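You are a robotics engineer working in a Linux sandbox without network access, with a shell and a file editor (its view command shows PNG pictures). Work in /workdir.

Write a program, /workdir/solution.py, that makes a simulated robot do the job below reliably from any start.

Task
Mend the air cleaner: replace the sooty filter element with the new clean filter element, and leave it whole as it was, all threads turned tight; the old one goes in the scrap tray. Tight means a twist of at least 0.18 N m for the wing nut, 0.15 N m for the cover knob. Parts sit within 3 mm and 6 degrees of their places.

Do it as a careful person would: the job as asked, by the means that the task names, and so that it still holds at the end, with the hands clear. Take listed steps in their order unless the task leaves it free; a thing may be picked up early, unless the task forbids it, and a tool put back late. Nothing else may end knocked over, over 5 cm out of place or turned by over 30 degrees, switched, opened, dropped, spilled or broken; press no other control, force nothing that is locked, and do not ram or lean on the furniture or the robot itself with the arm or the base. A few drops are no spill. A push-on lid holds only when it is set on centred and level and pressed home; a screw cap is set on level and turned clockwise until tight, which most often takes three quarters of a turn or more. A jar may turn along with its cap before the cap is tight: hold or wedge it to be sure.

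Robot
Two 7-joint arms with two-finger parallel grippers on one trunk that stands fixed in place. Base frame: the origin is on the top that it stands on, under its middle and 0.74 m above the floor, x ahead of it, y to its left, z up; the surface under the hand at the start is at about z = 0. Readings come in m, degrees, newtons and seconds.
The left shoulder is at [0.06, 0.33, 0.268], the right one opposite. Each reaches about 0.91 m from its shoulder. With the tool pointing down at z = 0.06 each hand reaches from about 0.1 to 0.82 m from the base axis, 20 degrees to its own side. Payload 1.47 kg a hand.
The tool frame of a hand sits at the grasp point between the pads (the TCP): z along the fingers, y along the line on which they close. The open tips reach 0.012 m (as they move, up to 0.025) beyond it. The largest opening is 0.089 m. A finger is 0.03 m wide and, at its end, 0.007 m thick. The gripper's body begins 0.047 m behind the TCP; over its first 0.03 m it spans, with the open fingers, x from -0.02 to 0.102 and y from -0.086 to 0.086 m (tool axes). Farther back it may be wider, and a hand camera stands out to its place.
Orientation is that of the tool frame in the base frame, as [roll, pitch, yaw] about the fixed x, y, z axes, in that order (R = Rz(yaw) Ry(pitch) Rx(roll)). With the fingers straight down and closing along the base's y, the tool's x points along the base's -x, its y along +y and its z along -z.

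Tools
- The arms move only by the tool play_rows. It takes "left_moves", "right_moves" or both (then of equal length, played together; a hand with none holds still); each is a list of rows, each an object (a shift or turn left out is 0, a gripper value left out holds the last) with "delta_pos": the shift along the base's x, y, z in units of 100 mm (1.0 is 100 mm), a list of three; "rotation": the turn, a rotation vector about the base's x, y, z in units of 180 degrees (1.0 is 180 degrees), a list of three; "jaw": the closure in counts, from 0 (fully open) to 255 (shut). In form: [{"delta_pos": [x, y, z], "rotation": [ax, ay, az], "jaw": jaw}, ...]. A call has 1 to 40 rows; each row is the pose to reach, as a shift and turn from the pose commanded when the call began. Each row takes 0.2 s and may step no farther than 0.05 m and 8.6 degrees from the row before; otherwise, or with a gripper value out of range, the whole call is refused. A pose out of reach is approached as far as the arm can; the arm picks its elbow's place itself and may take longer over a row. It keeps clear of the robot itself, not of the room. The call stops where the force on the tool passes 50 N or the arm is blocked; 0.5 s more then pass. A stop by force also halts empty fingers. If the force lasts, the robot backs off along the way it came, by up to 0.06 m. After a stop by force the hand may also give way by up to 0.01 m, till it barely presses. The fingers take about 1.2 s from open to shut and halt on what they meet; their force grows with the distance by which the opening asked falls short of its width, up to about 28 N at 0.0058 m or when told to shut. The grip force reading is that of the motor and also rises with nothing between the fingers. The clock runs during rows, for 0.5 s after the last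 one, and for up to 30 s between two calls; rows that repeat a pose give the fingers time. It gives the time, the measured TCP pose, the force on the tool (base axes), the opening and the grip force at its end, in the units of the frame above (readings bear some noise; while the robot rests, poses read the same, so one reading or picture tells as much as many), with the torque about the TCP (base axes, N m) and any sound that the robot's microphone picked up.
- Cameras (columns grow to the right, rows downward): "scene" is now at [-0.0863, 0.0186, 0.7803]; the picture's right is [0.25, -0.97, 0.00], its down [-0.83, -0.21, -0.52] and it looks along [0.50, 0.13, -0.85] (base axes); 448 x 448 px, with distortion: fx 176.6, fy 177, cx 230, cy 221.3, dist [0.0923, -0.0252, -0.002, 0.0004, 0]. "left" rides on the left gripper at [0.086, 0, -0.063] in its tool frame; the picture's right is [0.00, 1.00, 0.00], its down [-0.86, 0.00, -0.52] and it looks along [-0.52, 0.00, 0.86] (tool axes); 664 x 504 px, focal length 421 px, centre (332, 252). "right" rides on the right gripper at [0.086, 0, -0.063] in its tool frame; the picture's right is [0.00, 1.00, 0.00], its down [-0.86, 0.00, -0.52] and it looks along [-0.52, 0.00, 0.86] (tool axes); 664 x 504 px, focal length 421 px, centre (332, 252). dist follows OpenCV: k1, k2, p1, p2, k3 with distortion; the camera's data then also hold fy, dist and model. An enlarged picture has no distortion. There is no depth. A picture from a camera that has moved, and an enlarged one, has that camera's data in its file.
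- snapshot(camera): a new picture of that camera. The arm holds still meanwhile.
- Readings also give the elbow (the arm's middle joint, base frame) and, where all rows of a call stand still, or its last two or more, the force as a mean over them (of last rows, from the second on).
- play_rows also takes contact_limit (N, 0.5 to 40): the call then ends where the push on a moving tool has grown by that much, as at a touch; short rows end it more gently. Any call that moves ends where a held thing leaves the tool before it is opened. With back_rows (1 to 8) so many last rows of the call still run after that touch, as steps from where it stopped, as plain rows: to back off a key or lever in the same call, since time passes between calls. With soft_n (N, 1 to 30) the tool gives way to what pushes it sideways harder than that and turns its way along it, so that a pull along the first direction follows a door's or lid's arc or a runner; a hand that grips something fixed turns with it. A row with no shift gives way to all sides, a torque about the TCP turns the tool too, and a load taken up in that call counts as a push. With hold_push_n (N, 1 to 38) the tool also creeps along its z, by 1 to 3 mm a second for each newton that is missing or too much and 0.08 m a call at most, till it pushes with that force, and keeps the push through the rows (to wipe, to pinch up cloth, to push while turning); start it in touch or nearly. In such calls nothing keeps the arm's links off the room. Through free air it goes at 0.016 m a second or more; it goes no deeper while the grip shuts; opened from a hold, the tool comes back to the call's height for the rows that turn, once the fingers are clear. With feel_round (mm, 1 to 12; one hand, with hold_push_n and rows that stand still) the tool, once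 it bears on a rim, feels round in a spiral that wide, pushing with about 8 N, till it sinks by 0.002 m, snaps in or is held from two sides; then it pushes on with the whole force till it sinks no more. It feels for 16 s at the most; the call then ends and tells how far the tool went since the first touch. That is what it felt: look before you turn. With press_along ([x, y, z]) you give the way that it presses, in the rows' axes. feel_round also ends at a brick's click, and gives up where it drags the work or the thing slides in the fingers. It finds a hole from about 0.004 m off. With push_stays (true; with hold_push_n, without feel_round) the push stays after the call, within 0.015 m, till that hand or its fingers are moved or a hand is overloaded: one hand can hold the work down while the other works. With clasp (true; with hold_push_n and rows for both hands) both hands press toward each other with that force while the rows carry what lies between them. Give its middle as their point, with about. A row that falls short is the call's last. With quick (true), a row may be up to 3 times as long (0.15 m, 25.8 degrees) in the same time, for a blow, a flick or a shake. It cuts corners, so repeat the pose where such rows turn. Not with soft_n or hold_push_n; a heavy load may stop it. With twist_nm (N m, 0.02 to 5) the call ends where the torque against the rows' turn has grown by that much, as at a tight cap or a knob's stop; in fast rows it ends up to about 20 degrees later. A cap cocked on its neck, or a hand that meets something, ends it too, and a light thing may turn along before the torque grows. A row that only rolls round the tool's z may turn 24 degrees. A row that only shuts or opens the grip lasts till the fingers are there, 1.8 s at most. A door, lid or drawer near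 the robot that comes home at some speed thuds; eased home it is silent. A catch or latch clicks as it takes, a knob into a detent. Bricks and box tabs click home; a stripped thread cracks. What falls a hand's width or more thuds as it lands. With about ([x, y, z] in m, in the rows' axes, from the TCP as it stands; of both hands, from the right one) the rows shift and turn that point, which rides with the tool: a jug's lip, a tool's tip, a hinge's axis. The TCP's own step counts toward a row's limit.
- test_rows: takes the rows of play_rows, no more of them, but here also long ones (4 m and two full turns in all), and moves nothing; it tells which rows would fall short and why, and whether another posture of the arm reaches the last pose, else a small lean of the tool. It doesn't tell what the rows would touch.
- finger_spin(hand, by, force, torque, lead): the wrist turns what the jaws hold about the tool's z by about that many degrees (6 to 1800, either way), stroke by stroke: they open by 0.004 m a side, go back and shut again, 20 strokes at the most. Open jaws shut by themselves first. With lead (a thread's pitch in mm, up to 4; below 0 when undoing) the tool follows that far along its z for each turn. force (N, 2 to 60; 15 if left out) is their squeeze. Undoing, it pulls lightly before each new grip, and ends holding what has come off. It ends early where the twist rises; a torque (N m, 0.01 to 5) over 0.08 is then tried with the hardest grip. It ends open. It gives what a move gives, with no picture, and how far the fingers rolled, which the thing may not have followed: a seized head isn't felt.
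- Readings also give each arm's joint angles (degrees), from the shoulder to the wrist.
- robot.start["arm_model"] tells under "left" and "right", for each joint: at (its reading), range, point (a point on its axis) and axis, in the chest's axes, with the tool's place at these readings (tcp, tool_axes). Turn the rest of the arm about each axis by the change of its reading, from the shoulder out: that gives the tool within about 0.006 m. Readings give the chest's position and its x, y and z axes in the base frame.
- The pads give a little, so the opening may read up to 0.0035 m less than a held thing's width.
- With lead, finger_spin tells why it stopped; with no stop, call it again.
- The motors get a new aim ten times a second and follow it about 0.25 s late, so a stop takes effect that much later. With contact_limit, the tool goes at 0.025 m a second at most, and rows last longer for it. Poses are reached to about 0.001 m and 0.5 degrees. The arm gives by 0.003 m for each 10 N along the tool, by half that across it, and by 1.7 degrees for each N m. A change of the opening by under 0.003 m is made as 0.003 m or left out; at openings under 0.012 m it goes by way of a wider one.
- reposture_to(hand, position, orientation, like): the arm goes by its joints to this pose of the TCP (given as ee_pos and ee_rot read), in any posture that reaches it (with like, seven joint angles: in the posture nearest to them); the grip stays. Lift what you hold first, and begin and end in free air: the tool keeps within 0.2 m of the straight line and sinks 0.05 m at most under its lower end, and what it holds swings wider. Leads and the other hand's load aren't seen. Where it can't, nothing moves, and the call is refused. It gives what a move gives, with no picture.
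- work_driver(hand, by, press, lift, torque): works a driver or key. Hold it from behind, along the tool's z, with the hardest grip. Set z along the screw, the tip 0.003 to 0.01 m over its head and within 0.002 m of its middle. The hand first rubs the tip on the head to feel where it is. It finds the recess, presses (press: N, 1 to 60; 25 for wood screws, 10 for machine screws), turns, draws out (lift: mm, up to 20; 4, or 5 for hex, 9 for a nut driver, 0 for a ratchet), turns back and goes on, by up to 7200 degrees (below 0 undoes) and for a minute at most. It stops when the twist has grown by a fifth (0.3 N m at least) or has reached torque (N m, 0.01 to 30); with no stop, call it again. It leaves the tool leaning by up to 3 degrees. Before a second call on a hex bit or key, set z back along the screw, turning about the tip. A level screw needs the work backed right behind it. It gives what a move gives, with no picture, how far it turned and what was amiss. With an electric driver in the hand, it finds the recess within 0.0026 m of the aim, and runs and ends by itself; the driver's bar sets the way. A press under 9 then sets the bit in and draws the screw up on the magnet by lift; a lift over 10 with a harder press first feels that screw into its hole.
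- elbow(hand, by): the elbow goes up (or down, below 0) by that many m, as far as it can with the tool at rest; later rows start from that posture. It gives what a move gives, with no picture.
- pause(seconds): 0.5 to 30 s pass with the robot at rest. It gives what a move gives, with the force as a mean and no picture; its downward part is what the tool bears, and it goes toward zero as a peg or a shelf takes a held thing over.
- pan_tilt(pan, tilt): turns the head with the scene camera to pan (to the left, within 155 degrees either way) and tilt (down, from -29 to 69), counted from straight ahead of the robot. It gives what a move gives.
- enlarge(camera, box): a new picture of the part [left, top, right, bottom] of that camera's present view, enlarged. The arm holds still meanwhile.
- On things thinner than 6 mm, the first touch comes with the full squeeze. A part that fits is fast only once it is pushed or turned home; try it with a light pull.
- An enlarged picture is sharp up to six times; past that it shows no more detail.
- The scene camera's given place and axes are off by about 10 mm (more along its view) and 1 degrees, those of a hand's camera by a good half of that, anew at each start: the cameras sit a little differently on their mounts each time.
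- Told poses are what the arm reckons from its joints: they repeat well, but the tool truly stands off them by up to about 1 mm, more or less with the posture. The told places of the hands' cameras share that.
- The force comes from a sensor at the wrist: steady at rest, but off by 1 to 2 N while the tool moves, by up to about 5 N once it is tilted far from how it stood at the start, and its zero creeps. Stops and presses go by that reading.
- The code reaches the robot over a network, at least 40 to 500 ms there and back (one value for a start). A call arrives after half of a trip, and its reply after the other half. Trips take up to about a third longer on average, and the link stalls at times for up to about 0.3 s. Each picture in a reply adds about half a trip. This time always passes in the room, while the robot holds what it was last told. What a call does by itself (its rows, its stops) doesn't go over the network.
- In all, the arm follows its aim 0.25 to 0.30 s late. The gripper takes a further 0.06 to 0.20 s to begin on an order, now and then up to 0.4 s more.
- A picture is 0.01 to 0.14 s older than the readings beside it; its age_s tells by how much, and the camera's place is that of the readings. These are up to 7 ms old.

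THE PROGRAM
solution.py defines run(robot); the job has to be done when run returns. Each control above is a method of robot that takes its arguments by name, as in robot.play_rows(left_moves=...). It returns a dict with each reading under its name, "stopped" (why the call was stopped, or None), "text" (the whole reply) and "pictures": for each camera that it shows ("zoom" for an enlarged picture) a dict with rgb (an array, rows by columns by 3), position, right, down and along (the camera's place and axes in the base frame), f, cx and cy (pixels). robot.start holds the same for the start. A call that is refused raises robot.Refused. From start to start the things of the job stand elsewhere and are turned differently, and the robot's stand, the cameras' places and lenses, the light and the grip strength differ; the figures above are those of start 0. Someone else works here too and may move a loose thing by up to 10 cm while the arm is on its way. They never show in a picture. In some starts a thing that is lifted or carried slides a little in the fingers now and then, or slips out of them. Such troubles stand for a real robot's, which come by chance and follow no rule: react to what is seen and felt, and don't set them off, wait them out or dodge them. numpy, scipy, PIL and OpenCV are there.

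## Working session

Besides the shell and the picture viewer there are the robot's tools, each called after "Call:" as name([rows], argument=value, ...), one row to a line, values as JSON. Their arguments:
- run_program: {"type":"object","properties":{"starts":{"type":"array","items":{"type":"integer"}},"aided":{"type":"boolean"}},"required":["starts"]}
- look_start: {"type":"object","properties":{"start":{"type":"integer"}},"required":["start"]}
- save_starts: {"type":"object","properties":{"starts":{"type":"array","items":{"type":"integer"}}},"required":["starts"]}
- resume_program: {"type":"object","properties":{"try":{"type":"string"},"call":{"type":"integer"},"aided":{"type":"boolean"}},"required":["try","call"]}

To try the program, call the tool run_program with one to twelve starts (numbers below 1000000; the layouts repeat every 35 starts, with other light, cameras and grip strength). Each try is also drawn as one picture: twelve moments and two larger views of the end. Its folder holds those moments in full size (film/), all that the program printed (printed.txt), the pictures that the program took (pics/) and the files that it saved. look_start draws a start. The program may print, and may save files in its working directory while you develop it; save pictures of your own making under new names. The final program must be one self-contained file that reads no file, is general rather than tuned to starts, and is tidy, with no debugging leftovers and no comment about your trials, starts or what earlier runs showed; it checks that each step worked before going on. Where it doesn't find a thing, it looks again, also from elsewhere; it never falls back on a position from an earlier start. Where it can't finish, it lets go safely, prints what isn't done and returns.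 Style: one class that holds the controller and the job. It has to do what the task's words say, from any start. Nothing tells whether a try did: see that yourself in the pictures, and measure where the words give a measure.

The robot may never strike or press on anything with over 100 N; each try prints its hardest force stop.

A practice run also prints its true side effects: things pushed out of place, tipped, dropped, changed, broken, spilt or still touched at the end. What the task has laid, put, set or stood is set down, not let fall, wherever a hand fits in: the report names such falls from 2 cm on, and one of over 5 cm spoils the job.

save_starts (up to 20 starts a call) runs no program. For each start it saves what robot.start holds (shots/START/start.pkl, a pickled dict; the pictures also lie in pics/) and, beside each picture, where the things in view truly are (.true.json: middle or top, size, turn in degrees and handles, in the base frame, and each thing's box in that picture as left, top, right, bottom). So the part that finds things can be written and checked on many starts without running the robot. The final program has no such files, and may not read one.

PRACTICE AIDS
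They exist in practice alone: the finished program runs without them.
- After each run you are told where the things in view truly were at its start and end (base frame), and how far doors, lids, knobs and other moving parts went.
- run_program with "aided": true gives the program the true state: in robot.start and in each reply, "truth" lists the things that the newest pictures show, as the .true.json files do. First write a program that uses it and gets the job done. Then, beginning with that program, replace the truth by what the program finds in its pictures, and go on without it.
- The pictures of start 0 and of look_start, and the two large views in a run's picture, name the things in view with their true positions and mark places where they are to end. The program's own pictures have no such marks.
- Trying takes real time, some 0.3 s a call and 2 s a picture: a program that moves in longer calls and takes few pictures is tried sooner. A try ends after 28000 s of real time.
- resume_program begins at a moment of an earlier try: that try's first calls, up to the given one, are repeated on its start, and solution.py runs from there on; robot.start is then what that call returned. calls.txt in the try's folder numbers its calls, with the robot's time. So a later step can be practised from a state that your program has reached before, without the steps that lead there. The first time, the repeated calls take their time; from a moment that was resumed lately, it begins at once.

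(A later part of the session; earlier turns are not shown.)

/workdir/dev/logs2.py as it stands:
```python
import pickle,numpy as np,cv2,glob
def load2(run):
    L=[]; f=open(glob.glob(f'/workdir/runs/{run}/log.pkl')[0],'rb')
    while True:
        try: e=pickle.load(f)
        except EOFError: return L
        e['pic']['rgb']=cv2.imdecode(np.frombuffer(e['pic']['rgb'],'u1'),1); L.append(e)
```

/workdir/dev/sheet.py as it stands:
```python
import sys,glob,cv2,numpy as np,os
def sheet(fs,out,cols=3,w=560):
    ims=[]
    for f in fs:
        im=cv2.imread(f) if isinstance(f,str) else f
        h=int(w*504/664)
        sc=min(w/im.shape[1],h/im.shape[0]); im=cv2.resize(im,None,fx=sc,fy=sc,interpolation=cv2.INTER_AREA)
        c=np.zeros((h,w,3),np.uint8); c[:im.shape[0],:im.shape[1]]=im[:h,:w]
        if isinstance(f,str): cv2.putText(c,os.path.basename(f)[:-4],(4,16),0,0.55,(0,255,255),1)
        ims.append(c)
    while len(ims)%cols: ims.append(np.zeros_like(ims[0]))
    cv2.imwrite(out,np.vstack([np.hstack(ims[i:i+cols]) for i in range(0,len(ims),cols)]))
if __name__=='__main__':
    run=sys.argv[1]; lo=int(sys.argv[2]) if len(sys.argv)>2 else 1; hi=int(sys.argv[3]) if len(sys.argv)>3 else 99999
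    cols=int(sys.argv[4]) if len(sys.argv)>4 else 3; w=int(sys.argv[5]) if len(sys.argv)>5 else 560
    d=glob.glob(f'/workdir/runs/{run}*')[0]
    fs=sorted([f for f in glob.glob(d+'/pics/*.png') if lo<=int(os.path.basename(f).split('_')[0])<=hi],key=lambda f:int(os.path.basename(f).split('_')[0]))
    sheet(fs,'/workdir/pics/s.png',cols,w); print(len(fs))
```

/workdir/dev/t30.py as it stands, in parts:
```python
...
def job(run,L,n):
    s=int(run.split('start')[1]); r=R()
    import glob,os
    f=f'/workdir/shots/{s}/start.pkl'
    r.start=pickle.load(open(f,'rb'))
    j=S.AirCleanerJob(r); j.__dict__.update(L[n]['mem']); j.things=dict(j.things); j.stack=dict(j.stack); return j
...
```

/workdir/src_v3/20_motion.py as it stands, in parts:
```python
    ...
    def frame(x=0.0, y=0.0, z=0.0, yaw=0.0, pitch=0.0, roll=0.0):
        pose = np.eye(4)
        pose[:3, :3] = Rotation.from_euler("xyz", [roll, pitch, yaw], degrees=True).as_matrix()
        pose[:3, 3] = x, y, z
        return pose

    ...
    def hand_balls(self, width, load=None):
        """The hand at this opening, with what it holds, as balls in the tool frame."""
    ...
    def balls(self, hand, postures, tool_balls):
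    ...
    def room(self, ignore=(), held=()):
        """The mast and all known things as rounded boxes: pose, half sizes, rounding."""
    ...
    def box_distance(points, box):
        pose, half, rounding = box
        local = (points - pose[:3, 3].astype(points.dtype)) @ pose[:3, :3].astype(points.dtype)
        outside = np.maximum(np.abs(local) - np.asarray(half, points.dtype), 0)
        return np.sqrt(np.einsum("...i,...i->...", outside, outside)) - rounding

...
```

```bash
cd /workdir; cat runs/034_start9/printed.txt | head; sed -n 50,55p runs/034_start9/calls.txt | cut -c1-300; cat > dev/t37.py <<'EOF'
import sys; sys.path[:0]=['/workdir','/workdir/dev']
from t30 import *
run='034_start9'; L=load2(run); j=job(run,L,13); j.state.update(L[13]['state'])
q0=np.radians([18,-79,21,125,27,130,-109]); q1=np.radians([21,-74,22,133,24,118,129])
for lf in (j.things['leaflet'],j.frame(-0.215,0.143,0,73)):
  j.things['leaflet']=lf
  for q in np.linspace(q0,q1,3):
    c,r,link=j.balls('left',q[None],j.hand_balls(0.088))
    print([ (k,round(float((j.box_distance(c[0],b)-r)[link>=2].min()),3),link[link>=2][(j.box_distance(c[0],b)-r)[link>=2].argmin()]) for k,b in enumerate(j.room()) if (j.box_distance(c[0],b)-r)[link>=2].min()<0.05])
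EOF
python3 dev/t37.py
```

```text
50 116.2 s pause
51 116.2 s snapshot
52 125.8 s reposture_to
53 127.1 s play_rows
54 128.2 s pause
55 128.2 s snapshot
[(7, 0.026, np.int64(3))]
[(7, 0.036, np.int64(3))]
[(7, 0.047, np.int64(3))]
[(7, 0.017, np.int64(3))]
[(7, 0.027, np.int64(3))]
[(7, 0.038, np.int64(3))]
```

```bash
cd /workdir; ls; wc -l src/*.py; cat src/00_head.py src/05_parts.py src/10_init.py
```

```text
dev
mont.py
pics
runs
shots
solution.py
src
src_v1
src_v2
src_v3
start0
tab.py
    57 src/00_head.py
   149 src/05_parts.py
    30 src/10_init.py
   459 src/20_motion.py
   175 src/30_vision.py
   165 src/35_edges.py
   193 src/40_survey.py
   262 src/50_fallen.py
   193 src/60_taking.py
   109 src/65_placing.py
   121 src/70_fitting.py
   100 src/80_job.py
     8 src/90_run.py
  2021 total
"""Mend the air cleaner: take it apart, swap the filter element and build it up again.

Lengths are in metres and angles in degrees, joint angles in radians. A "station" is a pose of a
hand: x, y, z, yaw, lean (about the line on which the jaws close) and roll; with neither lean nor
roll it points straight down.
"""
import contextlib
import itertools
import re
from collections import Counter, namedtuple

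import cv2
import numpy as np
from scipy.optimize import least_squares
from scipy.spatial.transform import Rotation

SIDE = {"left": 1, "right": -1}
OPEN = 0.0888
SAFE_Z = 0.37
AMPLE = 0.025
SCANT = 0.002
FLIP = np.diag([1.0, -1.0, -1.0, 1.0])
# A way to take a part: the tool's pose in the part's frame, the part's breadth there, the opening
# of the jaws, and how much it is disliked.
Grip = namedtuple("Grip", "pose span opening price")

# The right arm with its forearm folded down, as rows of balls: link, first and last centre as
# seen from the shoulder, radius, count. The left arm is its mirror image.
ARM_BALLS = (
    (0, (0, 0, -0.19), (0, 0, -0.11), 0.063, 3),
    (0, (0, 0, -0.235), (0, 0, -0.235), 0.075, 1),
    (0, (-0.065, 0, -0.235), (-0.065, 0, -0.235), 0.04, 1),
    (1, (0, 0, -0.07), (0, -0.01, 0), 0.064, 3),
    (2, (0, 0.08, -0.005), (0, 0.08, 0.095), 0.061, 3),
    (2, (0, 0.035, 0.12), (0, 0, 0.16), 0.052, 2),
    (3, (0, 0, 0.22), (0.0525, 0, 0.293), 0.054, 3),
    (4, (0.0525, -0.07, 0.293), (0.125, -0.065, 0.205), 0.05, 3),
    (4, (0.13, -0.02, 0.19), (0.13, 0, 0.14), 0.048, 2),
    (5, (0.13, 0, 0.09), (0.13, -0.06, 0.015), 0.04, 3),
    (5, (0.13, -0.055, -0.0495), (0.13, -0.055, -0.0495), 0.044, 1),
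    (6, (0.13, 0.005, -0.0495), (0.206, 0, -0.04), 0.046, 3),
    (6, (0.206, 0, -0.085), (0.206, 0, -0.125), 0.043, 2),
)
# The gripper's body and camera in the tool frame: centre and radius.
HAND_BALLS = (
    (0, 0.025, -0.075, 0.032), (0, -0.025, -0.075, 0.032), (0, 0.02, -0.12, 0.039),
    (0, -0.02, -0.12, 0.039), (0.094, 0, -0.08, 0.021), (0.06, 0, -0.11, 0.015),
    (-0.038, 0, -0.1, 0.025),
)
# The camera mast as rounded boxes: centre, half sizes, rounding, lean about y.
MAST = (
    ((0, 0, 0.03), (0, 0, 0.03), 0.053, 0), ((-0.027, 0, 0.092), (0.09, 0.021, 0.003), 0.008, 0),
    ((-0.088, 0, 0.395), (0, 0, 0.31), 0.024, -14.7), ((-0.15, 0, 0.81), (0, 0, 0.02), 0.1, 0),
)
# The joint angles that are preferred, and the price per radian of straying from each.
WORKING = np.radians([0, -10, 0, 115, 0, 70, 0]), np.array([0, 0, 0.5, 0, 0.5, 0, 0.25])
RESTING = np.radians([-135, 14, 100, 85, 0, 100, 0]), np.array([6, 12, 0, 0, 0, 0, 0.25])

# What the things look like, each in a frame under its middle with x along its length.
#   size:    length, breadth and height
#   boxes:   rounded boxes that the arms keep clear of, where the size alone is too coarse
#   solids:  bodies lofted through level oval rings (height, half length, half breadth,
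#            squareness); some have a hole, six lobes, ragged edges or a pose of their own
#   colours: ovals on which a colour is expected: colour, height, half length, half breadth,
#            squareness and optionally a shift along y
#   score:   how well the colours have to match
#   period:  the turn after which it looks the same
# and how the loose ones are handled.
#   seat:    height of its foot on the cleaner
#   grip:    height of the grasp point over its foot
#   span:    its breadth between the jaws, which open to "opening" for it
#   soft:    whether the jaws have to stop short so as not to crush it
#   yaws:    the turns of the hand, against the part's own, with which it can be taken
#   slack:   how far off its middle it may be taken
#   play:    how far it can turn between the shut jaws
#   lies:    the rolls, besides upright and upside down, in which it can come to rest
#   twist:   the torque, in N m, to which its thread is tightened
ELEMENT = {
    "size": (0.1, 0.052, 0.048),
    "solids": ({"rings": ((0, 0.0497, 0.0262, 2.7), (0.004, 0.0497, 0.0262, 2.7))},
               {"rings": ((0.004, 0.042, 0.018, 2.7), (0.044, 0.042, 0.018, 2.7)), "ragged": True},
               {"rings": ((0.0439, 0.0437, 0.0202, 2.7), (0.0486, 0.0424, 0.0187, 2.7)),
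                "hole": (0.0299, 0.0109, 2.7)}),
    "colours": (("dark", 0.047, 0.04, 0.016, 2.7), ("dark", 0.004, 0.045, 0.021, 2.7),
                ("around", 0.0, 0.06, 0.036, 2.7), ("around", 0.047, 0.054, 0.03, 2.7)),
    "score": 0.44, "period": 180, "lies": (99,),
    "seat": 0.078, "grip": 0.056, "span": 0.04, "opening": 0.058, "yaws": (0, 180), "slack": 0.031}
WING = ((-0.0018, 0.0078, 0.0046, 3), (0.0018, 0.0078, 0.0046, 3))
PARTS = {
    "cleaner": {
        "size": (0.17, 0.11, 0.187),
        "boxes": (((0, 0, 0.003), (0.085, 0.055, 0.003), 0.0, 0),
                  ((0, 0, 0.04), (0.05, 0.025, 0.033), 0.015, 0),
                  ((0, 0, 0.12), (0, 0, 0.052), 0.006, 0)),
        "solids": ({"rings": ((0.0055, 0.0847, 0.0548, 60),)},
                   *({"rings": ((0.0092, 0.0042, 0.0042, 2),), "at": (x, y)}
                     for x in (0.0727, -0.0727) for y in (0.0428, -0.0428)),
                   {"rings": ((0.0764, 0.0639, 0.04, 2.7),)},
                   {"rings": ((0.0846, 0.0639, 0.04, 2.7),), "hole": (0.062, 0.0381, 2.7)},
                   {"rings": ((0.078, 0.0289, 0.0104, 2.7), (0.0847, 0.0265, 0.0082, 2.7))}),
        "colours": (("red", 0.09, 0.052, 0.028, 2.7), ("red", 0.125, 0.052, 0.028, 2.7),
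                    ("red", 0.16, 0.022, 0.022, 2), ("base", 0.005, 0.077, 0.048, 9),
                    ("around", 0.0, 0.098, 0.068, 9)),
        "score": 0.3, "period": 180},
    "leaflet": {
        "size": (0.42, 0.193, 0.265),
        "boxes": (((0, -0.025, 0.132), (0.21, 0.001, 0.15), 0.008, -28),
                  ((0, 0, 0), (0.21, 0.097, 0.003), 0.005, 0),
                  ((0, 0.02, 0.07), (0.13, 0.05, 0.07), 0.005, 0)),
        "solids": ({"rings": ((0, 0.21, 0.15, 60),), "at": (0, -0.025, 0.1325, 0, 0, 62)},),
        "colours": (("paper", 0.002, 0.195, 0.085, 9), ("paper", 0.09, 0.195, 0.001, 9, -0.048),
                    ("paper", 0.18, 0.195, 0.001, 9, 0.0), ("paper", 0.25, 0.195, 0.001, 9, 0.038),
                    ("around", 0.0, 0.235, 0.12, 9)),
        "score": 0.42, "period": 360},
    "tray": {
        "size": (0.16, 0.12, 0.026),
        "boxes": (*(((x, 0, 0.013), (0.001, 0.06, 0.013), 0.0, 0) for x in (0.079, -0.079)),
                  *(((0, y, 0.013), (0.08, 0.001, 0.013), 0.0, 0) for y in (0.059, -0.059))),
        "solids": ({"rings": ((0.002, 0.08, 0.06, 60), (0.026, 0.08, 0.06, 60))},),
        "colours": (("pale", 0.004, 0.06, 0.04, 9), ("pale", 0.02, 0.068, 0.048, 9),
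                    ("pale", 0.01, 0.03, 0.02, 2), ("around", 0.0, 0.093, 0.073, 9),
                    ("around", 0.026, 0.093, 0.073, 9)),
        "score": 0.55, "period": 180},
    "new element": ELEMENT,
    "old element": ELEMENT,
    "sleeve": {
        "size": (0.104, 0.056, 0.041),
        "solids": ({"rings": ((0, 0.052, 0.028, 2.7),), "hole": (0.0463, 0.0224, 2.7)},
                   {"rings": ((0, 0.052, 0.028, 2.7), (0.041, 0.052, 0.028, 2.7)),
                    "hole": (0.0463, 0.0224, 2.7), "ragged": True},
                   {"rings": ((0.041, 0.052, 0.028, 2.7),), "hole": (0.0446, 0.0207, 2.7)}),
        "colours": (("green", 0.04, 0.048, 0.024, 2.7), ("green", 0.01, 0.048, 0.024, 2.7),
                    ("around", 0.0, 0.064, 0.04, 2.7), ("around", 0.04, 0.062, 0.038, 2.7)),
        "score": 0.45, "period": 180, "lies": (90,), "soft": True,
        "seat": 0.082, "grip": 0.049, "span": 0.056, "opening": 0.075, "yaws": (0, 180)},
    "plate": {
        "size": (0.1, 0.052, 0.013),
        "solids": ({"rings": ((0, 0.05, 0.026, 2.7),), "ragged": True},
                   {"rings": ((-0.0002, 0.004, 0.004, 2),)},
                   {"rings": ((0.0037, 0.05, 0.026, 2.7),)},
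                   {"rings": ((0.0037, 0.012, 0.012, 2), (0.013, 0.012, 0.012, 2))}),
        "colours": (("pale", 0.004, 0.044, 0.021, 2.7), ("dark", 0.01, 0.008, 0.008, 2),
                    ("around", 0.0, 0.06, 0.036, 2.7)),
        "score": 0.45, "period": 180, "lies": (160,), "play": 20,
        "seat": 0.126, "grip": 0.0305, "span": 0.024, "opening": 0.04, "yaws": range(0, 360, 45)},
    "nut": {
        "size": (0.04, 0.017, 0.02),
        "solids": ({"rings": ((0, 0.0083, 0.0083, 2), (0.0122, 0.007, 0.007, 2)),
                    "hole": (0.0042, 0.0042, 2)},
                   {"rings": WING, "at": (0.0132, 0, 0.0118, 0, -50, 90)},
                   {"rings": WING, "at": (-0.0132, 0, 0.0118, 180, -50, 90)}),
        "colours": (("steel", 0.012, 0.0056, 0.0056, 2), ("steel", 0.014, 0.016, 0.0005, 2),
                    ("around", 0.0, 0.028, 0.02, 2)),
        "score": 0.4, "period": 180, "lies": (96,), "twist": 0.27, "play": 25,
        "seat": 0.139, "grip": 0.028, "span": 0.016, "opening": 0.05, "yaws": (0, 180)},
    "cover": {
        "size": (0.12, 0.072, 0.089),
        "boxes": (((0, 0, 0.03), (0.042, 0.018, 0.015), 0.02, 0),
                  ((0, 0, 0.06), (0.012, 0.012, 0.016), 0.015, 0)),
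        "solids": ({"rings": ((0, 0.0596, 0.0357, 2.7), (0.0532, 0.0596, 0.0357, 2.7),
                              (0.0663, 0.0271, 0.0271, 2), (0.086, 0.0262, 0.0262, 2),
                              (0.089, 0.0246, 0.0246, 2))},),
        "colours": (("red", 0.012, 0.052, 0.028, 2.7), ("red", 0.047, 0.052, 0.028, 2.7),
                    ("red", 0.082, 0.022, 0.022, 2), ("around", 0.0, 0.072, 0.048, 2.7)),
        "score": 0.45, "period": 180, "lies": (90,), "play": 20,
        "seat": 0.078, "grip": 0.092, "span": 0.053, "opening": 0.075, "yaws": range(0, 360, 45)},
    "knob": {
        "size": (0.034, 0.031, 0.02),
        "solids": ({"rings": ((0, 0.008, 0.008, 2),), "hole": (0.003, 0.003, 2)},
                   {"rings": ((0.001, 0.008, 0.008, 2), (0.0077, 0.008, 0.008, 2)), "ragged": True},
                   {"rings": ((0.0077, 0.016, 0.016, 2), (0.0179, 0.016, 0.016, 2),
                              (0.0201, 0.0141, 0.0141, 2)), "lobes": 0.065},),
        "colours": (("dark", 0.018, 0.012, 0.012, 2), ("dark", 0.01, 0.012, 0.012, 2),
                    ("around", 0.014, 0.025, 0.025, 2)),
        "score": 0.45, "period": 60, "lies": (49, 90), "twist": 0.24,
        "seat": 0.167, "grip": 0.0275, "span": 0.0305, "opening": 0.046, "yaws": range(0, 360, 60)},
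}
# Stations of the left hand for resting, standing by and surveying; the right hand's mirror them.
RESTS = ((0.34, 0.64, 0.46, 25), (0.34, 0.64, 0.46, 60))
STANDBY = ((0.38, 0.4, 0.46, 10), (0.45, 0.25, 0.46, -10), (0.3, 0.55, 0.46, 40),
           (0.2, 0.02, 0.44, -60), (0.18, 0.62, 0.44, 60))
OUTLOOKS = (((0.52, 0.14, 0.48, 10), (0.17, 0.0, 0.48, 90)),
            ((0.25, 0.14, 0.48, 0), (0.05, 0.62, 0.46, 90)),
            ((0.4, 0.3, 0.48, 90), (0.35, 0.2, 0.48, -90)))
UPRIGHT = (0,)
LEANS = (0, 20, -20, 40, -40, 60, -60)
STEEPEST = 62
TOPPLED = 12
ALOFT = 0.05
# The lines along which the jaws may close on a fallen part: yaw and roll in the part's frame.
JAW_LINES = (*((yaw, 0) for yaw in range(0, 180, 30)), (0, 90))
UP = np.array([0, 0, 1, 0, 0, 0])
HALF_TURN = np.array([0, 0, 0, 180, 0, 0])
PADS = 0.018
DETOUR = 7
# Ways to bring the old element down on the tray's floor: x, y, yaw and tilt.
IN_TRAY = (*((0, 0, yaw, tilt) for yaw in (0, 25, -25, 50, -50) for tilt in (0, 12, -12)),
           *((x, y, 0, 0) for x in (0.018, -0.018) for y in (0.016, -0.016)))
TRAY_FLOOR = 0.004
WORK_AREA = (-0.5, -0.8, 0.8, 0.8)
CELL = 0.01
CLEAR_Z = 0.212
LEAD = 0.0008
AS_FOUND = ("old element", "sleeve", "plate", "nut", "cover", "knob")
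AS_LEFT = ("new element", *AS_FOUND[1:])
SURE = 0.4


class AirCleanerJob:
    """Controller for both arms, and the job that it does with them."""

    class Slipped(Exception):
        """A load has left the jaws."""

    def __init__(self, robot):
        self.robot = robot
        self.state = dict(robot.start)
        self.random = np.random.default_rng(0)
        self.aim = {hand: self.tool(hand) for hand in SIDE}
        self.arms = {}                      # kinematic model of each arm
        self.lenses = {}                    # where each camera is told to sit on its hand
        self.mounts = {}                    # how it truly sits, as seen from there
        self.wood = {}                      # the table's colour in each camera
        self.shapes = {}                    # edges and solids of the parts
        self.bare = None                    # map of the bare table
        self.brink = None                   # map of how easily a dropped part would leave it
        self.things = {}                    # poses of what stands on the table
        self.stack = {name: self.frame(z=PARTS[name]["seat"]) for name in AS_FOUND}
        self.loads = dict.fromkeys(SIDE)    # what each hand holds: name and pose in the tool frame
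        self.spans = dict.fromkeys(SIDE)    # how broad that is between the jaws
        self.grasps = {}                    # the turn of the hand with which a part came off
        self.rests = {}                     # the posture in which each arm last rested
        self.undone = ["old element", *AS_LEFT]
        for hand in SIDE:
            self.build_arm(hand)
```

```bash
cd /workdir; cat src/20_motion.py
```

```text
    # ------------------------------------------------------------------ geometry

    @staticmethod
    def wrap(angle, period=360.0):
        return (angle + period / 2) % period - period / 2

    @staticmethod
    def frame(x=0.0, y=0.0, z=0.0, yaw=0.0, pitch=0.0, roll=0.0):
        pose = np.eye(4)
        pose[:3, :3] = Rotation.from_euler("xyz", [roll, pitch, yaw], degrees=True).as_matrix()
        pose[:3, 3] = x, y, z
        return pose

    @staticmethod
    def numbers_of(pose):
        """The x, y, z, yaw, pitch and roll of a pose."""
        return np.append(pose[:3, 3], Rotation.from_matrix(pose[:3, :3]).as_euler("ZYX", degrees=True))

    @staticmethod
    def apply(pose, points):
        return np.asarray(points) @ pose[:3, :3].T + pose[:3, 3]

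    @staticmethod
    def yaw_of(pose):
        return float(np.degrees(np.arctan2(pose[1, 0], pose[0, 0])))

    def tool_frame(self, station):
        return self.frame(*station) @ FLIP

    def station_at(self, tool):
        return self.numbers_of(tool @ FLIP)

    @staticmethod
    def plumb(x, y, z, yaw):
        """The station of a hand that points straight down."""
        return np.array([x, y, z, yaw, 0, 0])

    @staticmethod
    def tilt_of(pose):
        return float(np.degrees(np.arccos(np.clip(pose[2, 2], -1, 1))))

    @staticmethod
    def tip_reach(width):
        """How far the finger tips reach beyond the grasp point at this opening."""
        return float(np.interp(width, [0.015, 0.03, 0.045, 0.06, 0.075, OPEN],
                               [0.0255, 0.0251, 0.0239, 0.0213, 0.0173, 0.0124]))

    # ------------------------------------------------------------------ model of the arms

    def build_arm(self, hand):
        model, start = self.robot.start["arm_model"][hand], self.robot.start
        chest = np.eye(4)
        chest[:3, :3], chest[:3, 3] = np.transpose(start["chest axes"]), start["chest position"]
        axes = np.array(model["axis"]) @ chest[:3, :3].T
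        axes /= np.linalg.norm(axes, axis=1)[:, None]
        cross = np.cross(np.eye(3), axes[:, None])
        arm = self.arms[hand] = {
            "at": np.radians(model["at"]), "range": np.radians(model["range"]), "axes": axes,
            "points": self.apply(chest, model["point"]), "cross": cross, "cross2": cross @ cross,
            "tcp": self.apply(chest, model["tcp"]),
            "tool": chest[:3, :3] @ np.transpose(model["tool_axes"])}
        arm["range"][[3, 5], 0] = np.radians([38, 0])
        turns, shifts = self.links(hand, np.radians([[0, 0, 0, 180, 0, 0, 0]]))
        balls = [(link, turns[0, link].T @ (arm["points"][1] + centre * [1, -SIDE[hand], 1]
                                            - shifts[0, link]), radius)
                 for link, first, last, radius, count in ARM_BALLS
                 for centre in np.linspace(first, last, count)]
        arm["link"], arm["centres"], arm["radii"] = (np.array(column) for column in zip(*balls))

    def links(self, hand, postures):
        """Turn and shift of every link, for a batch of postures."""
        arm = self.arms[hand]
        angles = (postures - arm["at"])[:, :, None, None]
        own = np.eye(3) + np.sin(angles) * arm["cross"] + (1 - np.cos(angles)) * arm["cross2"]
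        steps = arm["points"][:, :, None] - own @ arm["points"][:, :, None]
        turns, shifts = np.empty((len(postures), 8, 3, 3)), np.zeros((len(postures), 8, 3))
        turns[:, 0] = np.eye(3)
        for joint in range(7):
            shifts[:, joint + 1] = shifts[:, joint] + (turns[:, joint] @ steps[:, joint])[..., 0]
            turns[:, joint + 1] = turns[:, joint] @ own[:, joint]
        return turns, shifts

    def step_towards(self, hand, postures, stations):
        """The smallest joint motion towards each station, which is the one that the arm takes."""
        arm = self.arms[hand]
        turns, shifts = self.links(hand, postures)
        tcp = turns[:, 7] @ arm["tcp"] + shifts[:, 7]
        axes = (turns[:, :7] @ arm["axes"][:, :, None])[..., 0]
        points = (turns[:, :7] @ arm["points"][:, :, None])[..., 0] + shifts[:, :7]
        jacobian = np.concatenate([np.cross(axes, tcp[:, None] - points), axes], axis=2)
        wanted = Rotation.from_euler("ZYX", stations[:, 3:], degrees=True).as_matrix() * [1, -1, -1]
        twist = Rotation.from_matrix(wanted @ (turns[:, 7] @ arm["tool"]).transpose(0, 2, 1))
        error = np.concatenate([stations[:, :3] - tcp, twist.as_rotvec()], axis=1)
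        gram = jacobian.transpose(0, 2, 1) @ jacobian + 1e-5 * np.eye(6)
        step = (jacobian @ np.linalg.solve(gram, error[:, :, None]))[..., 0]
        step /= np.maximum(1, np.abs(step).max(axis=1) / 0.7)[:, None]
        return postures + step, np.linalg.norm(error[:, :3], axis=1)

    def postures_at(self, hand, stations, count):
        """Random postures at each station, and the station that each is for."""
        index = np.repeat(np.arange(len(stations)), count)
        goals = stations[index]
        spread = np.radians([0, 40, 75, 25, 30, 25, 120])
        postures = WORKING[0] + spread * self.random.normal(size=(len(goals), 7))
        away = goals[:, :2] - self.arms[hand]["points"][1, :2]
        postures[:, 0] = np.arctan2(away[:, 1], away[:, 0]) * self.arms[hand]["axes"][0, 2]
        postures[:, 0] -= postures[:, 2]
        for _ in range(14):
            postures, error = self.step_towards(hand, postures, goals)
        postures = self.wrap(postures - WORKING[0], 2 * np.pi) + WORKING[0]
        low, high = self.arms[hand]["range"].T
        good = (error < 5e-4) & np.all((postures > low) & (postures < high), axis=1)
        good &= np.abs(postures[:, 4]) < 1.8
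        return postures[good], index[good]

    def hand_balls(self, width, load=None):
        """The hand at this opening, with what it holds, as balls in the tool frame."""
        reach, balls = self.tip_reach(width), list(HAND_BALLS)
        for side in (1, -1):
            balls += [(0, side * (0.044 + width / 3), -0.062, 0.017),
                      (0, side * (width / 2 + 0.007), reach - 0.042, 0.016),
                      (0.009, side * (width / 2 + 0.003), reach - 0.007, 0.007),
                      (-0.009, side * (width / 2 + 0.003), reach - 0.007, 0.007)]
        if load:
            name, pose = load
            length, breadth, height = PARTS[name]["size"]
            radius = min(breadth, height + 0.01) / 2
            spread = [np.linspace(radius - half, half - radius, 3 if half > 1.5 * radius else 1)
                      for half in (length / 2, breadth / 2)]
            balls += [(*self.apply(pose, (x, y, min(radius, height / 2))), 0.9 * radius)
                      for x, y in itertools.product(*spread)]
        return np.array(balls)

    def balls(self, hand, postures, tool_balls):
        arm = self.arms[hand]
        turns, shifts = self.links(hand, postures)
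        link = np.concatenate([arm["link"], np.full(len(tool_balls), 7)])
        local = np.concatenate([arm["centres"], tool_balls[:, :3] @ arm["tool"].T + arm["tcp"]])
        centres = np.concatenate([local[link == k] @ turns[:, k].transpose(0, 2, 1)
                                  + shifts[:, k, None] for k in range(8)], axis=1)
        return centres, np.concatenate([arm["radii"], tool_balls[:, 3]]), link

    def balls_now(self, hand, posture=None):
        posture = self.posture(hand) if posture is None else posture
        centres, radii, link = self.balls(hand, posture[None], self.hand_balls(self.width(hand)))
        return centres[0], radii, link

    # ------------------------------------------------------------------ clearance

    def room(self, ignore=(), held=()):
        """The mast and all known things as rounded boxes: pose, half sizes, rounding."""
        boxes = [(self.frame(*centre, pitch=lean), half, rounding)
                 for centre, half, rounding, lean in MAST]
        mounted = self.mounted() if "cleaner" in set(self.things) - set(ignore) else []
        for name, pose in (*self.things.items(), *mounted, *held):
            if name not in ignore:
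                boxes += [(pose @ self.frame(*centre, roll=lean), half, rounding)
                          for centre, half, rounding, lean in self.boxes_of(name)]
        return boxes

    @staticmethod
    def boxes_of(name):
        if "boxes" in PARTS[name]:
            return PARTS[name]["boxes"]
        length, breadth, height = PARTS[name]["size"]
        return [((0, 0, height / 2), (length / 2, breadth / 2, height / 2), 0.0, 0)]

    @staticmethod
    def box_distance(points, box):
        pose, half, rounding = box
        local = (points - pose[:3, 3].astype(points.dtype)) @ pose[:3, :3].astype(points.dtype)
        outside = np.maximum(np.abs(local) - np.asarray(half, points.dtype), 0)
        return np.sqrt(np.einsum("...i,...i->...", outside, outside)) - rounding

    @staticmethod
    def ball_gaps(centres, radii, others, other_radii):
        squares = (np.einsum("...i,...i->...", centres, centres)[..., None]
                   + np.einsum("...i,...i->...", others, others)[..., None, :]
                   - 2 * centres @ np.swapaxes(others, -1, -2))
        gaps = np.sqrt(np.maximum(squares, 0)) - (radii[:, None] + other_radii).astype(np.float32)
        return gaps.reshape(len(centres), -1).min(axis=1)

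    def clearance(self, hand, postures, tool_balls, ignore=(), other_posture=None):
        """The least gap to the room and the robot in each posture; joint limits count as gaps."""
        centres, radii, link = self.balls(hand, postures, tool_balls)
        centres = centres.astype(np.float32)
        low, high = self.arms[hand]["range"].T
        gaps = np.minimum(postures - low, high - postures) * [0.1, 0.1, 0.1, 0.2, 0.1, 0.1, 0.1]
        gap = gaps.min(axis=1) - 0.002
        moving, far, near = link >= 2, link >= 5, link <= 3
        flat = np.ascontiguousarray(centres[:, moving])
        for box in self.room(ignore):
            gap = np.minimum(gap, (self.box_distance(flat, box) - radii[moving]).min(axis=1))
        body = np.arange(len(link)) < len(self.arms[hand]["link"]) + len(HAND_BALLS)
        lowest = centres[..., 2] - radii - np.interp(link, [4, 5, 7], [0.08, 0.05, 0.01])
        gap = np.minimum(gap, lowest[:, moving & body].min(axis=1))
        gap = np.minimum(gap, self.ball_gaps(centres[:, far], radii[far],
                                             centres[:, near], radii[near]))
        others, other_radii, _ = self.balls_now(self.other(hand), other_posture)
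        return np.minimum(gap, self.ball_gaps(flat, radii[moving], others.astype(np.float32),
                                              other_radii))

    @staticmethod
    def judge(gaps, leaving):
        """The least gap and the cost of each track. An arm may leave a place that is too narrow."""
        if leaving:
            fading = np.maximum(0, 1 - np.arange(len(gaps)) / 6)[:, None]
            gaps = gaps + fading * np.maximum(0, 3 * SCANT - gaps[0])
        crowding = np.maximum(0, 1 - gaps / AMPLE) ** 2
        return gaps.min(axis=0), 10 * (crowding.mean(axis=0) + crowding.max(axis=0))

    def rehearse(self, hand, postures, paths, tool_balls, ignore=(), other_posture=None,
                 leaving=False):
        """Follow a batch of paths in thought: the last postures, least gaps and costs."""
        track, jerk = [postures], [np.zeros(len(postures))]
        for begin, end in zip(paths.transpose(1, 0, 2), paths.transpose(1, 0, 2)[1:]):
            count = int(np.ceil(np.abs((end - begin) / [0.035, 0.035, 0.04, 20, 9, 9]).max() - 1e-6))
            for share in np.arange(1, count + 1) / max(count, 1):
                for _ in range(2):
                    postures, error = self.step_towards(hand, postures,
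                                                        begin + share * (end - begin))
                swing = np.abs(postures - track[-1])[:, :6].max(axis=1)
                jerk.append(np.maximum(swing / 0.55, error / 0.015))
                track.append(postures)
        gaps = self.clearance(hand, np.concatenate(track), tool_balls, ignore, other_posture)
        gaps = np.minimum(gaps.reshape(len(track), -1), 0.05 * (1 - np.array(jerk)))
        gaps, costs = self.judge(gaps, leaving)
        return postures, gaps, costs + self.exposure(hand, paths)

    def exposure(self, hand, paths):
        """The price of carrying a load on these paths where, if it slipped, it would be lost."""
        if not self.loads[hand]:
            return 0.0
        risks = self.at(self.brink, np.linspace(paths[:, :-1], paths[:, 1:], 8)).mean(axis=0)
        return 15 * np.sum(risks * (0.04 + np.linalg.norm(np.diff(paths[..., :3], axis=1), axis=2)), axis=1)

    # ------------------------------------------------------------------ commands

    def call(self, control, **arguments):
        reply = getattr(self.robot, control)(**arguments)
        if "time" in reply:
            self.state.update(reply)
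        if "left the tool" in (reply.get("stopped") or ""):
            self.check_load()
        return reply

    @staticmethod
    def other(hand):
        return "left" if hand == "right" else "right"

    def posture(self, hand):
        return np.radians(self.state[hand + "_joint angles"])

    def width(self, hand):
        return self.state[hand + "_width"]

    def force(self, hand):
        return np.array(self.state[hand + "_wrist_force"])

    def tool(self, hand):
        roll, pitch, yaw = self.state[hand + "_ee_rot"]
        return self.frame(*self.state[hand + "_ee_pos"], yaw, pitch, roll)

    def station(self, hand):
        """The station that the hand was last sent to."""
        return self.station_at(self.aim[hand])

    def rows(self, hand, steps):
        """A row for each step, which is a station or an opening of the jaws, and the last pose."""
        origin = pose = self.aim[hand]
        rows, last = [], np.zeros(3)
        for step in steps:
            pose = pose if np.isscalar(step) else self.tool_frame(step)
            turn = Rotation.from_matrix(pose[:3, :3] @ origin[:3, :3].T).as_rotvec() / np.pi
            if np.linalg.norm(turn - last) > 1:
                turn *= 1 - 2 / np.linalg.norm(turn)
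            last = turn
            rows.append({"delta_pos": (10 * (pose[:3, 3] - origin[:3, 3])).round(6).tolist(),
                         "rotation": turn.round(6).tolist()})
            if np.isscalar(step):
                rows[-1]["jaw"] = int(np.clip(round(255 * (1 - step / OPEN)), 0, 255))
        return {hand + "_moves": rows}, pose

    def play(self, hand, steps, **options):
        """Go through some steps; tell whether all of them were reached."""
        for first in range(0, len(steps), 40):
            rows, pose = self.rows(hand, steps[first:first + 40])
            reply = self.call("play_rows", **rows, **options)
            if reply["stopped"] or "out of reach" in reply["text"]:
                self.aim[hand] = self.tool(hand)
                return False
            self.aim[hand] = pose
        return True

    def first_fault(self, hand, path):
        """The first leg of a path that the robot says it can't follow, or None."""
        legs = [self.line(begin, end, 0.3, 45) for begin, end in zip(path, path[1:])]
        rows, _ = self.rows(hand, [step for leg in legs for step in leg][:40])
        try:
            fault = re.search(r"fall short: row (\d+)", self.call("test_rows", **rows)["text"])
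        except self.robot.Refused:
            return None
        return fault and int(np.searchsorted(np.cumsum([len(leg) for leg in legs]), int(fault[1])))

    @staticmethod
    def line(begin, end, step=0.04, turn=8.0):
        span = np.subtract(end, begin)
        angle = np.hypot(abs(span[3]) + abs(span[5]), span[4])
        count = int(np.ceil(max(np.linalg.norm(span[:3]) / step, angle / turn, 1)))
        return [begin + span * k / count for k in range(1, count + 1)]

    def move(self, hand, station, step=0.04, **options):
        """Go straight to a station, turning the short way round."""
        here, goal = self.station(hand), np.array(station, float)
        goal[3] = here[3] + self.wrap(goal[3] - here[3])
        return self.play(hand, self.line(here, goal, step), **options)

    def move_to_height(self, hand, z, **options):
        goal = self.station(hand)
        goal[2] = z
        return self.move(hand, goal, **options)

    def set_jaws(self, hand, width):
        self.play(hand, [width])
        return self.width(hand)

    def reposture(self, hand, station, posture):
        x, y, z, yaw, lean, roll = map(float, station)
        try:
            reply = self.call("reposture_to", hand=hand, position=[x, y, z],
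                              orientation=[self.wrap(roll + 180), lean, self.wrap(yaw)],
                              like=np.degrees(posture).tolist())
        except self.robot.Refused:
            return False
        self.aim[hand] = self.tool(hand) if reply["stopped"] else self.tool_frame(station)
        return not reply["stopped"]

    # ------------------------------------------------------------------ planning

    def best_postures(self, hand, options, tool_balls, ignore=(), height=0.0, prices=0.0,
                      liking=WORKING, other_posture=None):
        """Postures from which the options can be done, best first: option, posture and cost."""
        tops = options[:, 0].copy()
        tops[:, 2] = np.maximum(tops[:, 2], height)
        postures, index = self.postures_at(hand, tops, max(24, 240 // len(options)))
        if not len(index):
            return []
        paths = np.concatenate([tops[:, None], options], axis=1)[index]
        _, gaps, costs = self.rehearse(hand, postures, paths, tool_balls, ignore, other_posture)
        costs += np.abs(postures - liking[0]) @ liking[1] + (np.zeros(len(options)) + prices)[index]
        return [(index[k], postures[k], costs[k]) for k in np.argsort(costs) if gaps[k] > SCANT]

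    def best_route(self, hand, options, prices, tool_balls, ignore, detours):
        """The best way by rows to one of the options: cost, gap, option and path, whose fifth
        station is the option's first. Each is tried straight, and then come random detours."""
        here = self.station(hand)
        tries = np.arange(4 * len(options) + detours)
        index, goals = tries % len(options), options[tries % len(options)]
        turns = self.wrap(goals[:, 0, 3] - here[3])
        turns -= np.copysign(360, turns) * (tries // len(options) % 2) * (np.abs(turns) > 60)
        goals[..., 3] += (here[3] + turns - goals[:, 0, 3])[:, None]
        paths = np.linspace(here, goals[:, 0], 3, axis=1)[:, [0, 0, 1, 2, 2]]
        paths[:, 1:4, 2] = paths[..., 2].max(axis=1, keepdims=True)
        paths[:, 1:4, 2] += 0.06 * (tries // len(options) // 2 % 2)[:, None]
        scale = self.random.uniform(size=(detours, 1, 1)) * [0.12, 0.12, 0.08, 50, 0, 0]
        paths[len(paths) - detours:, 1:4] += scale * self.random.normal(size=(detours, 3, 6))
        paths[:, 1:4, 2] = np.maximum(paths[:, 1:4, 2], paths[:, [0, 4], 2].min(axis=1)[:, None])
        postures = np.tile(self.posture(hand), (len(paths), 1))
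        postures, gaps, costs = self.rehearse(hand, postures, paths, tool_balls, leaving=True)
        _, end_gaps, end_costs = self.rehearse(hand, postures, goals, tool_balls, ignore)
        legs = np.diff(paths, axis=1)
        costs += np.maximum(np.linalg.norm(legs[..., :3], axis=2) / 0.2,
                            np.abs(legs[..., 3]) / 40).sum(axis=1) / 2
        costs += end_costs + prices[index] + 0.5 * np.abs(postures[:, [2, 4]]).sum(axis=1)
        gaps = np.minimum(gaps, end_gaps)
        best = np.argmin(costs + 1e3 * (gaps < SCANT))
        return costs[best], gaps[best], index[best], np.vstack([paths[best], goals[best, 1:]])

    def follow(self, hand, path):
        """Go along a route, coming to rest only at its first and last corner."""
        for legs in (path[:2], path[1:4], path[3:5]):
            steps = [step for begin, end in zip(legs, legs[1:]) for step in self.line(begin, end)]
            if np.ptp(legs, axis=0).max() > 1e-3 and not self.play(hand, steps):
                return False
        return True

    def go_by_rows(self, hand, options, tool_balls):
        _, gap, _, path = self.best_route(hand, options, np.zeros(len(options)), tool_balls, (), 100)
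        return gap > SCANT and self.follow(hand, path)

    def change_posture(self, hand, choices, options, tool_balls, height):
        """Go by the joints, above everything on the table, to one of the chosen postures."""
        here = self.station(hand)
        if here[2] < height - 0.01:
            tops = np.array([[self.plumb(here[0] + x, here[1] + y, height, here[3])]
                             for x, y in itertools.product((0, 0.09, -0.09), repeat=2)])
            if not self.go_by_rows(hand, tops, tool_balls):
                return False
        choices = choices[:80]
        start, goals = self.posture(hand), np.array([posture for _, posture, _ in choices])
        sweeps = np.linspace(start, goals, 25)
        gaps = self.clearance(hand, sweeps.reshape(-1, 7), tool_balls).reshape(sweeps.shape[:2])
        gaps, costs = self.judge(gaps, True)
        costs += [cost for _, _, cost in choices] + 0.5 * np.abs(goals - start).sum(axis=1)
        costs += 3 * (np.abs(goals[:, 1]) < 0.14)
        turns, shifts = self.links(hand, sweeps[::3].reshape(-1, 7))
        arcs = (turns[:, 7] @ self.arms[hand]["tcp"] + shifts[:, 7]).reshape(-1, len(goals), 3)
        costs += self.exposure(hand, arcs.transpose(1, 0, 2))
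        for k in [k for k in np.argsort(costs) if gaps[k] > SCANT][:4]:
            goal = options[choices[k][0], 0].copy()
            goal[2] = max(goal[2], height)
            if self.reposture(hand, goal, goals[k]):
                return True
        return False

    def approach(self, hand, options, width=None, ignore=(), prices=0.0):
        """Take the hand to the first station of one of the options, each a short path that it has
        to be able to follow from there. Returns the option's number, or None."""
        options = np.array(options, float)
        prices, load = np.zeros(len(options)) + prices, self.loads[hand]
        tool_balls = self.hand_balls(self.width(hand) if width is None else width, load)
        height = SAFE_Z + (max(0.0, load[1][2, 3] - 0.025) if load else 0.0)
        changes, blocked = 0, False
        for _ in range(7):
            for detours in (0, 300):
                cost, gap, k, path = self.best_route(hand, options, prices, tool_balls, ignore, detours)
                enough = 0.6 * AMPLE if np.ptp(path[:5, :3], axis=0).max() > 0.01 else 2 * SCANT
                poor = blocked or gap < enough or prices[k] > prices.min() + 6
                poor = poor or not detours and np.any(self.exposure(hand, path[None, :5]) > 4)
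                if not poor:
                    break
            if changes < 3 and (gap < SCANT or blocked or poor and not changes):
                choices = self.best_postures(hand, options, tool_balls, ignore, height, prices)
                if choices and (gap < SCANT or choices[0][2] + 7 * (not blocked) < cost):
                    changes, blocked = changes + 1, False
                    if not self.change_posture(hand, choices, options, tool_balls, height):
                        self.swing_to(hand, self.mirrored(hand, STANDBY))
                    continue
            if gap < SCANT:
                return None
            fault = self.first_fault(hand, path) if gap < AMPLE else None
            if fault is None and self.follow(hand, path):
                return k
            blocked = True
            prices[k] += 8 if fault is not None and fault > 3 else 2
        return None

    def swing_to(self, hand, stations, liking=WORKING):
        """Take a hand to one of some high stations, in a roomy posture."""
        options = np.array(stations, float)[:, None]
        tool_balls = self.hand_balls(self.width(hand), self.loads[hand])
        choices = self.best_postures(hand, options, tool_balls, liking=liking)
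        if choices and self.change_posture(hand, choices, options, tool_balls, SAFE_Z):
            return True
        if not self.go_by_rows(hand, options, tool_balls):
            return False
        if choices:
            self.change_posture(hand, choices, options, tool_balls, SAFE_Z)
        return True
```

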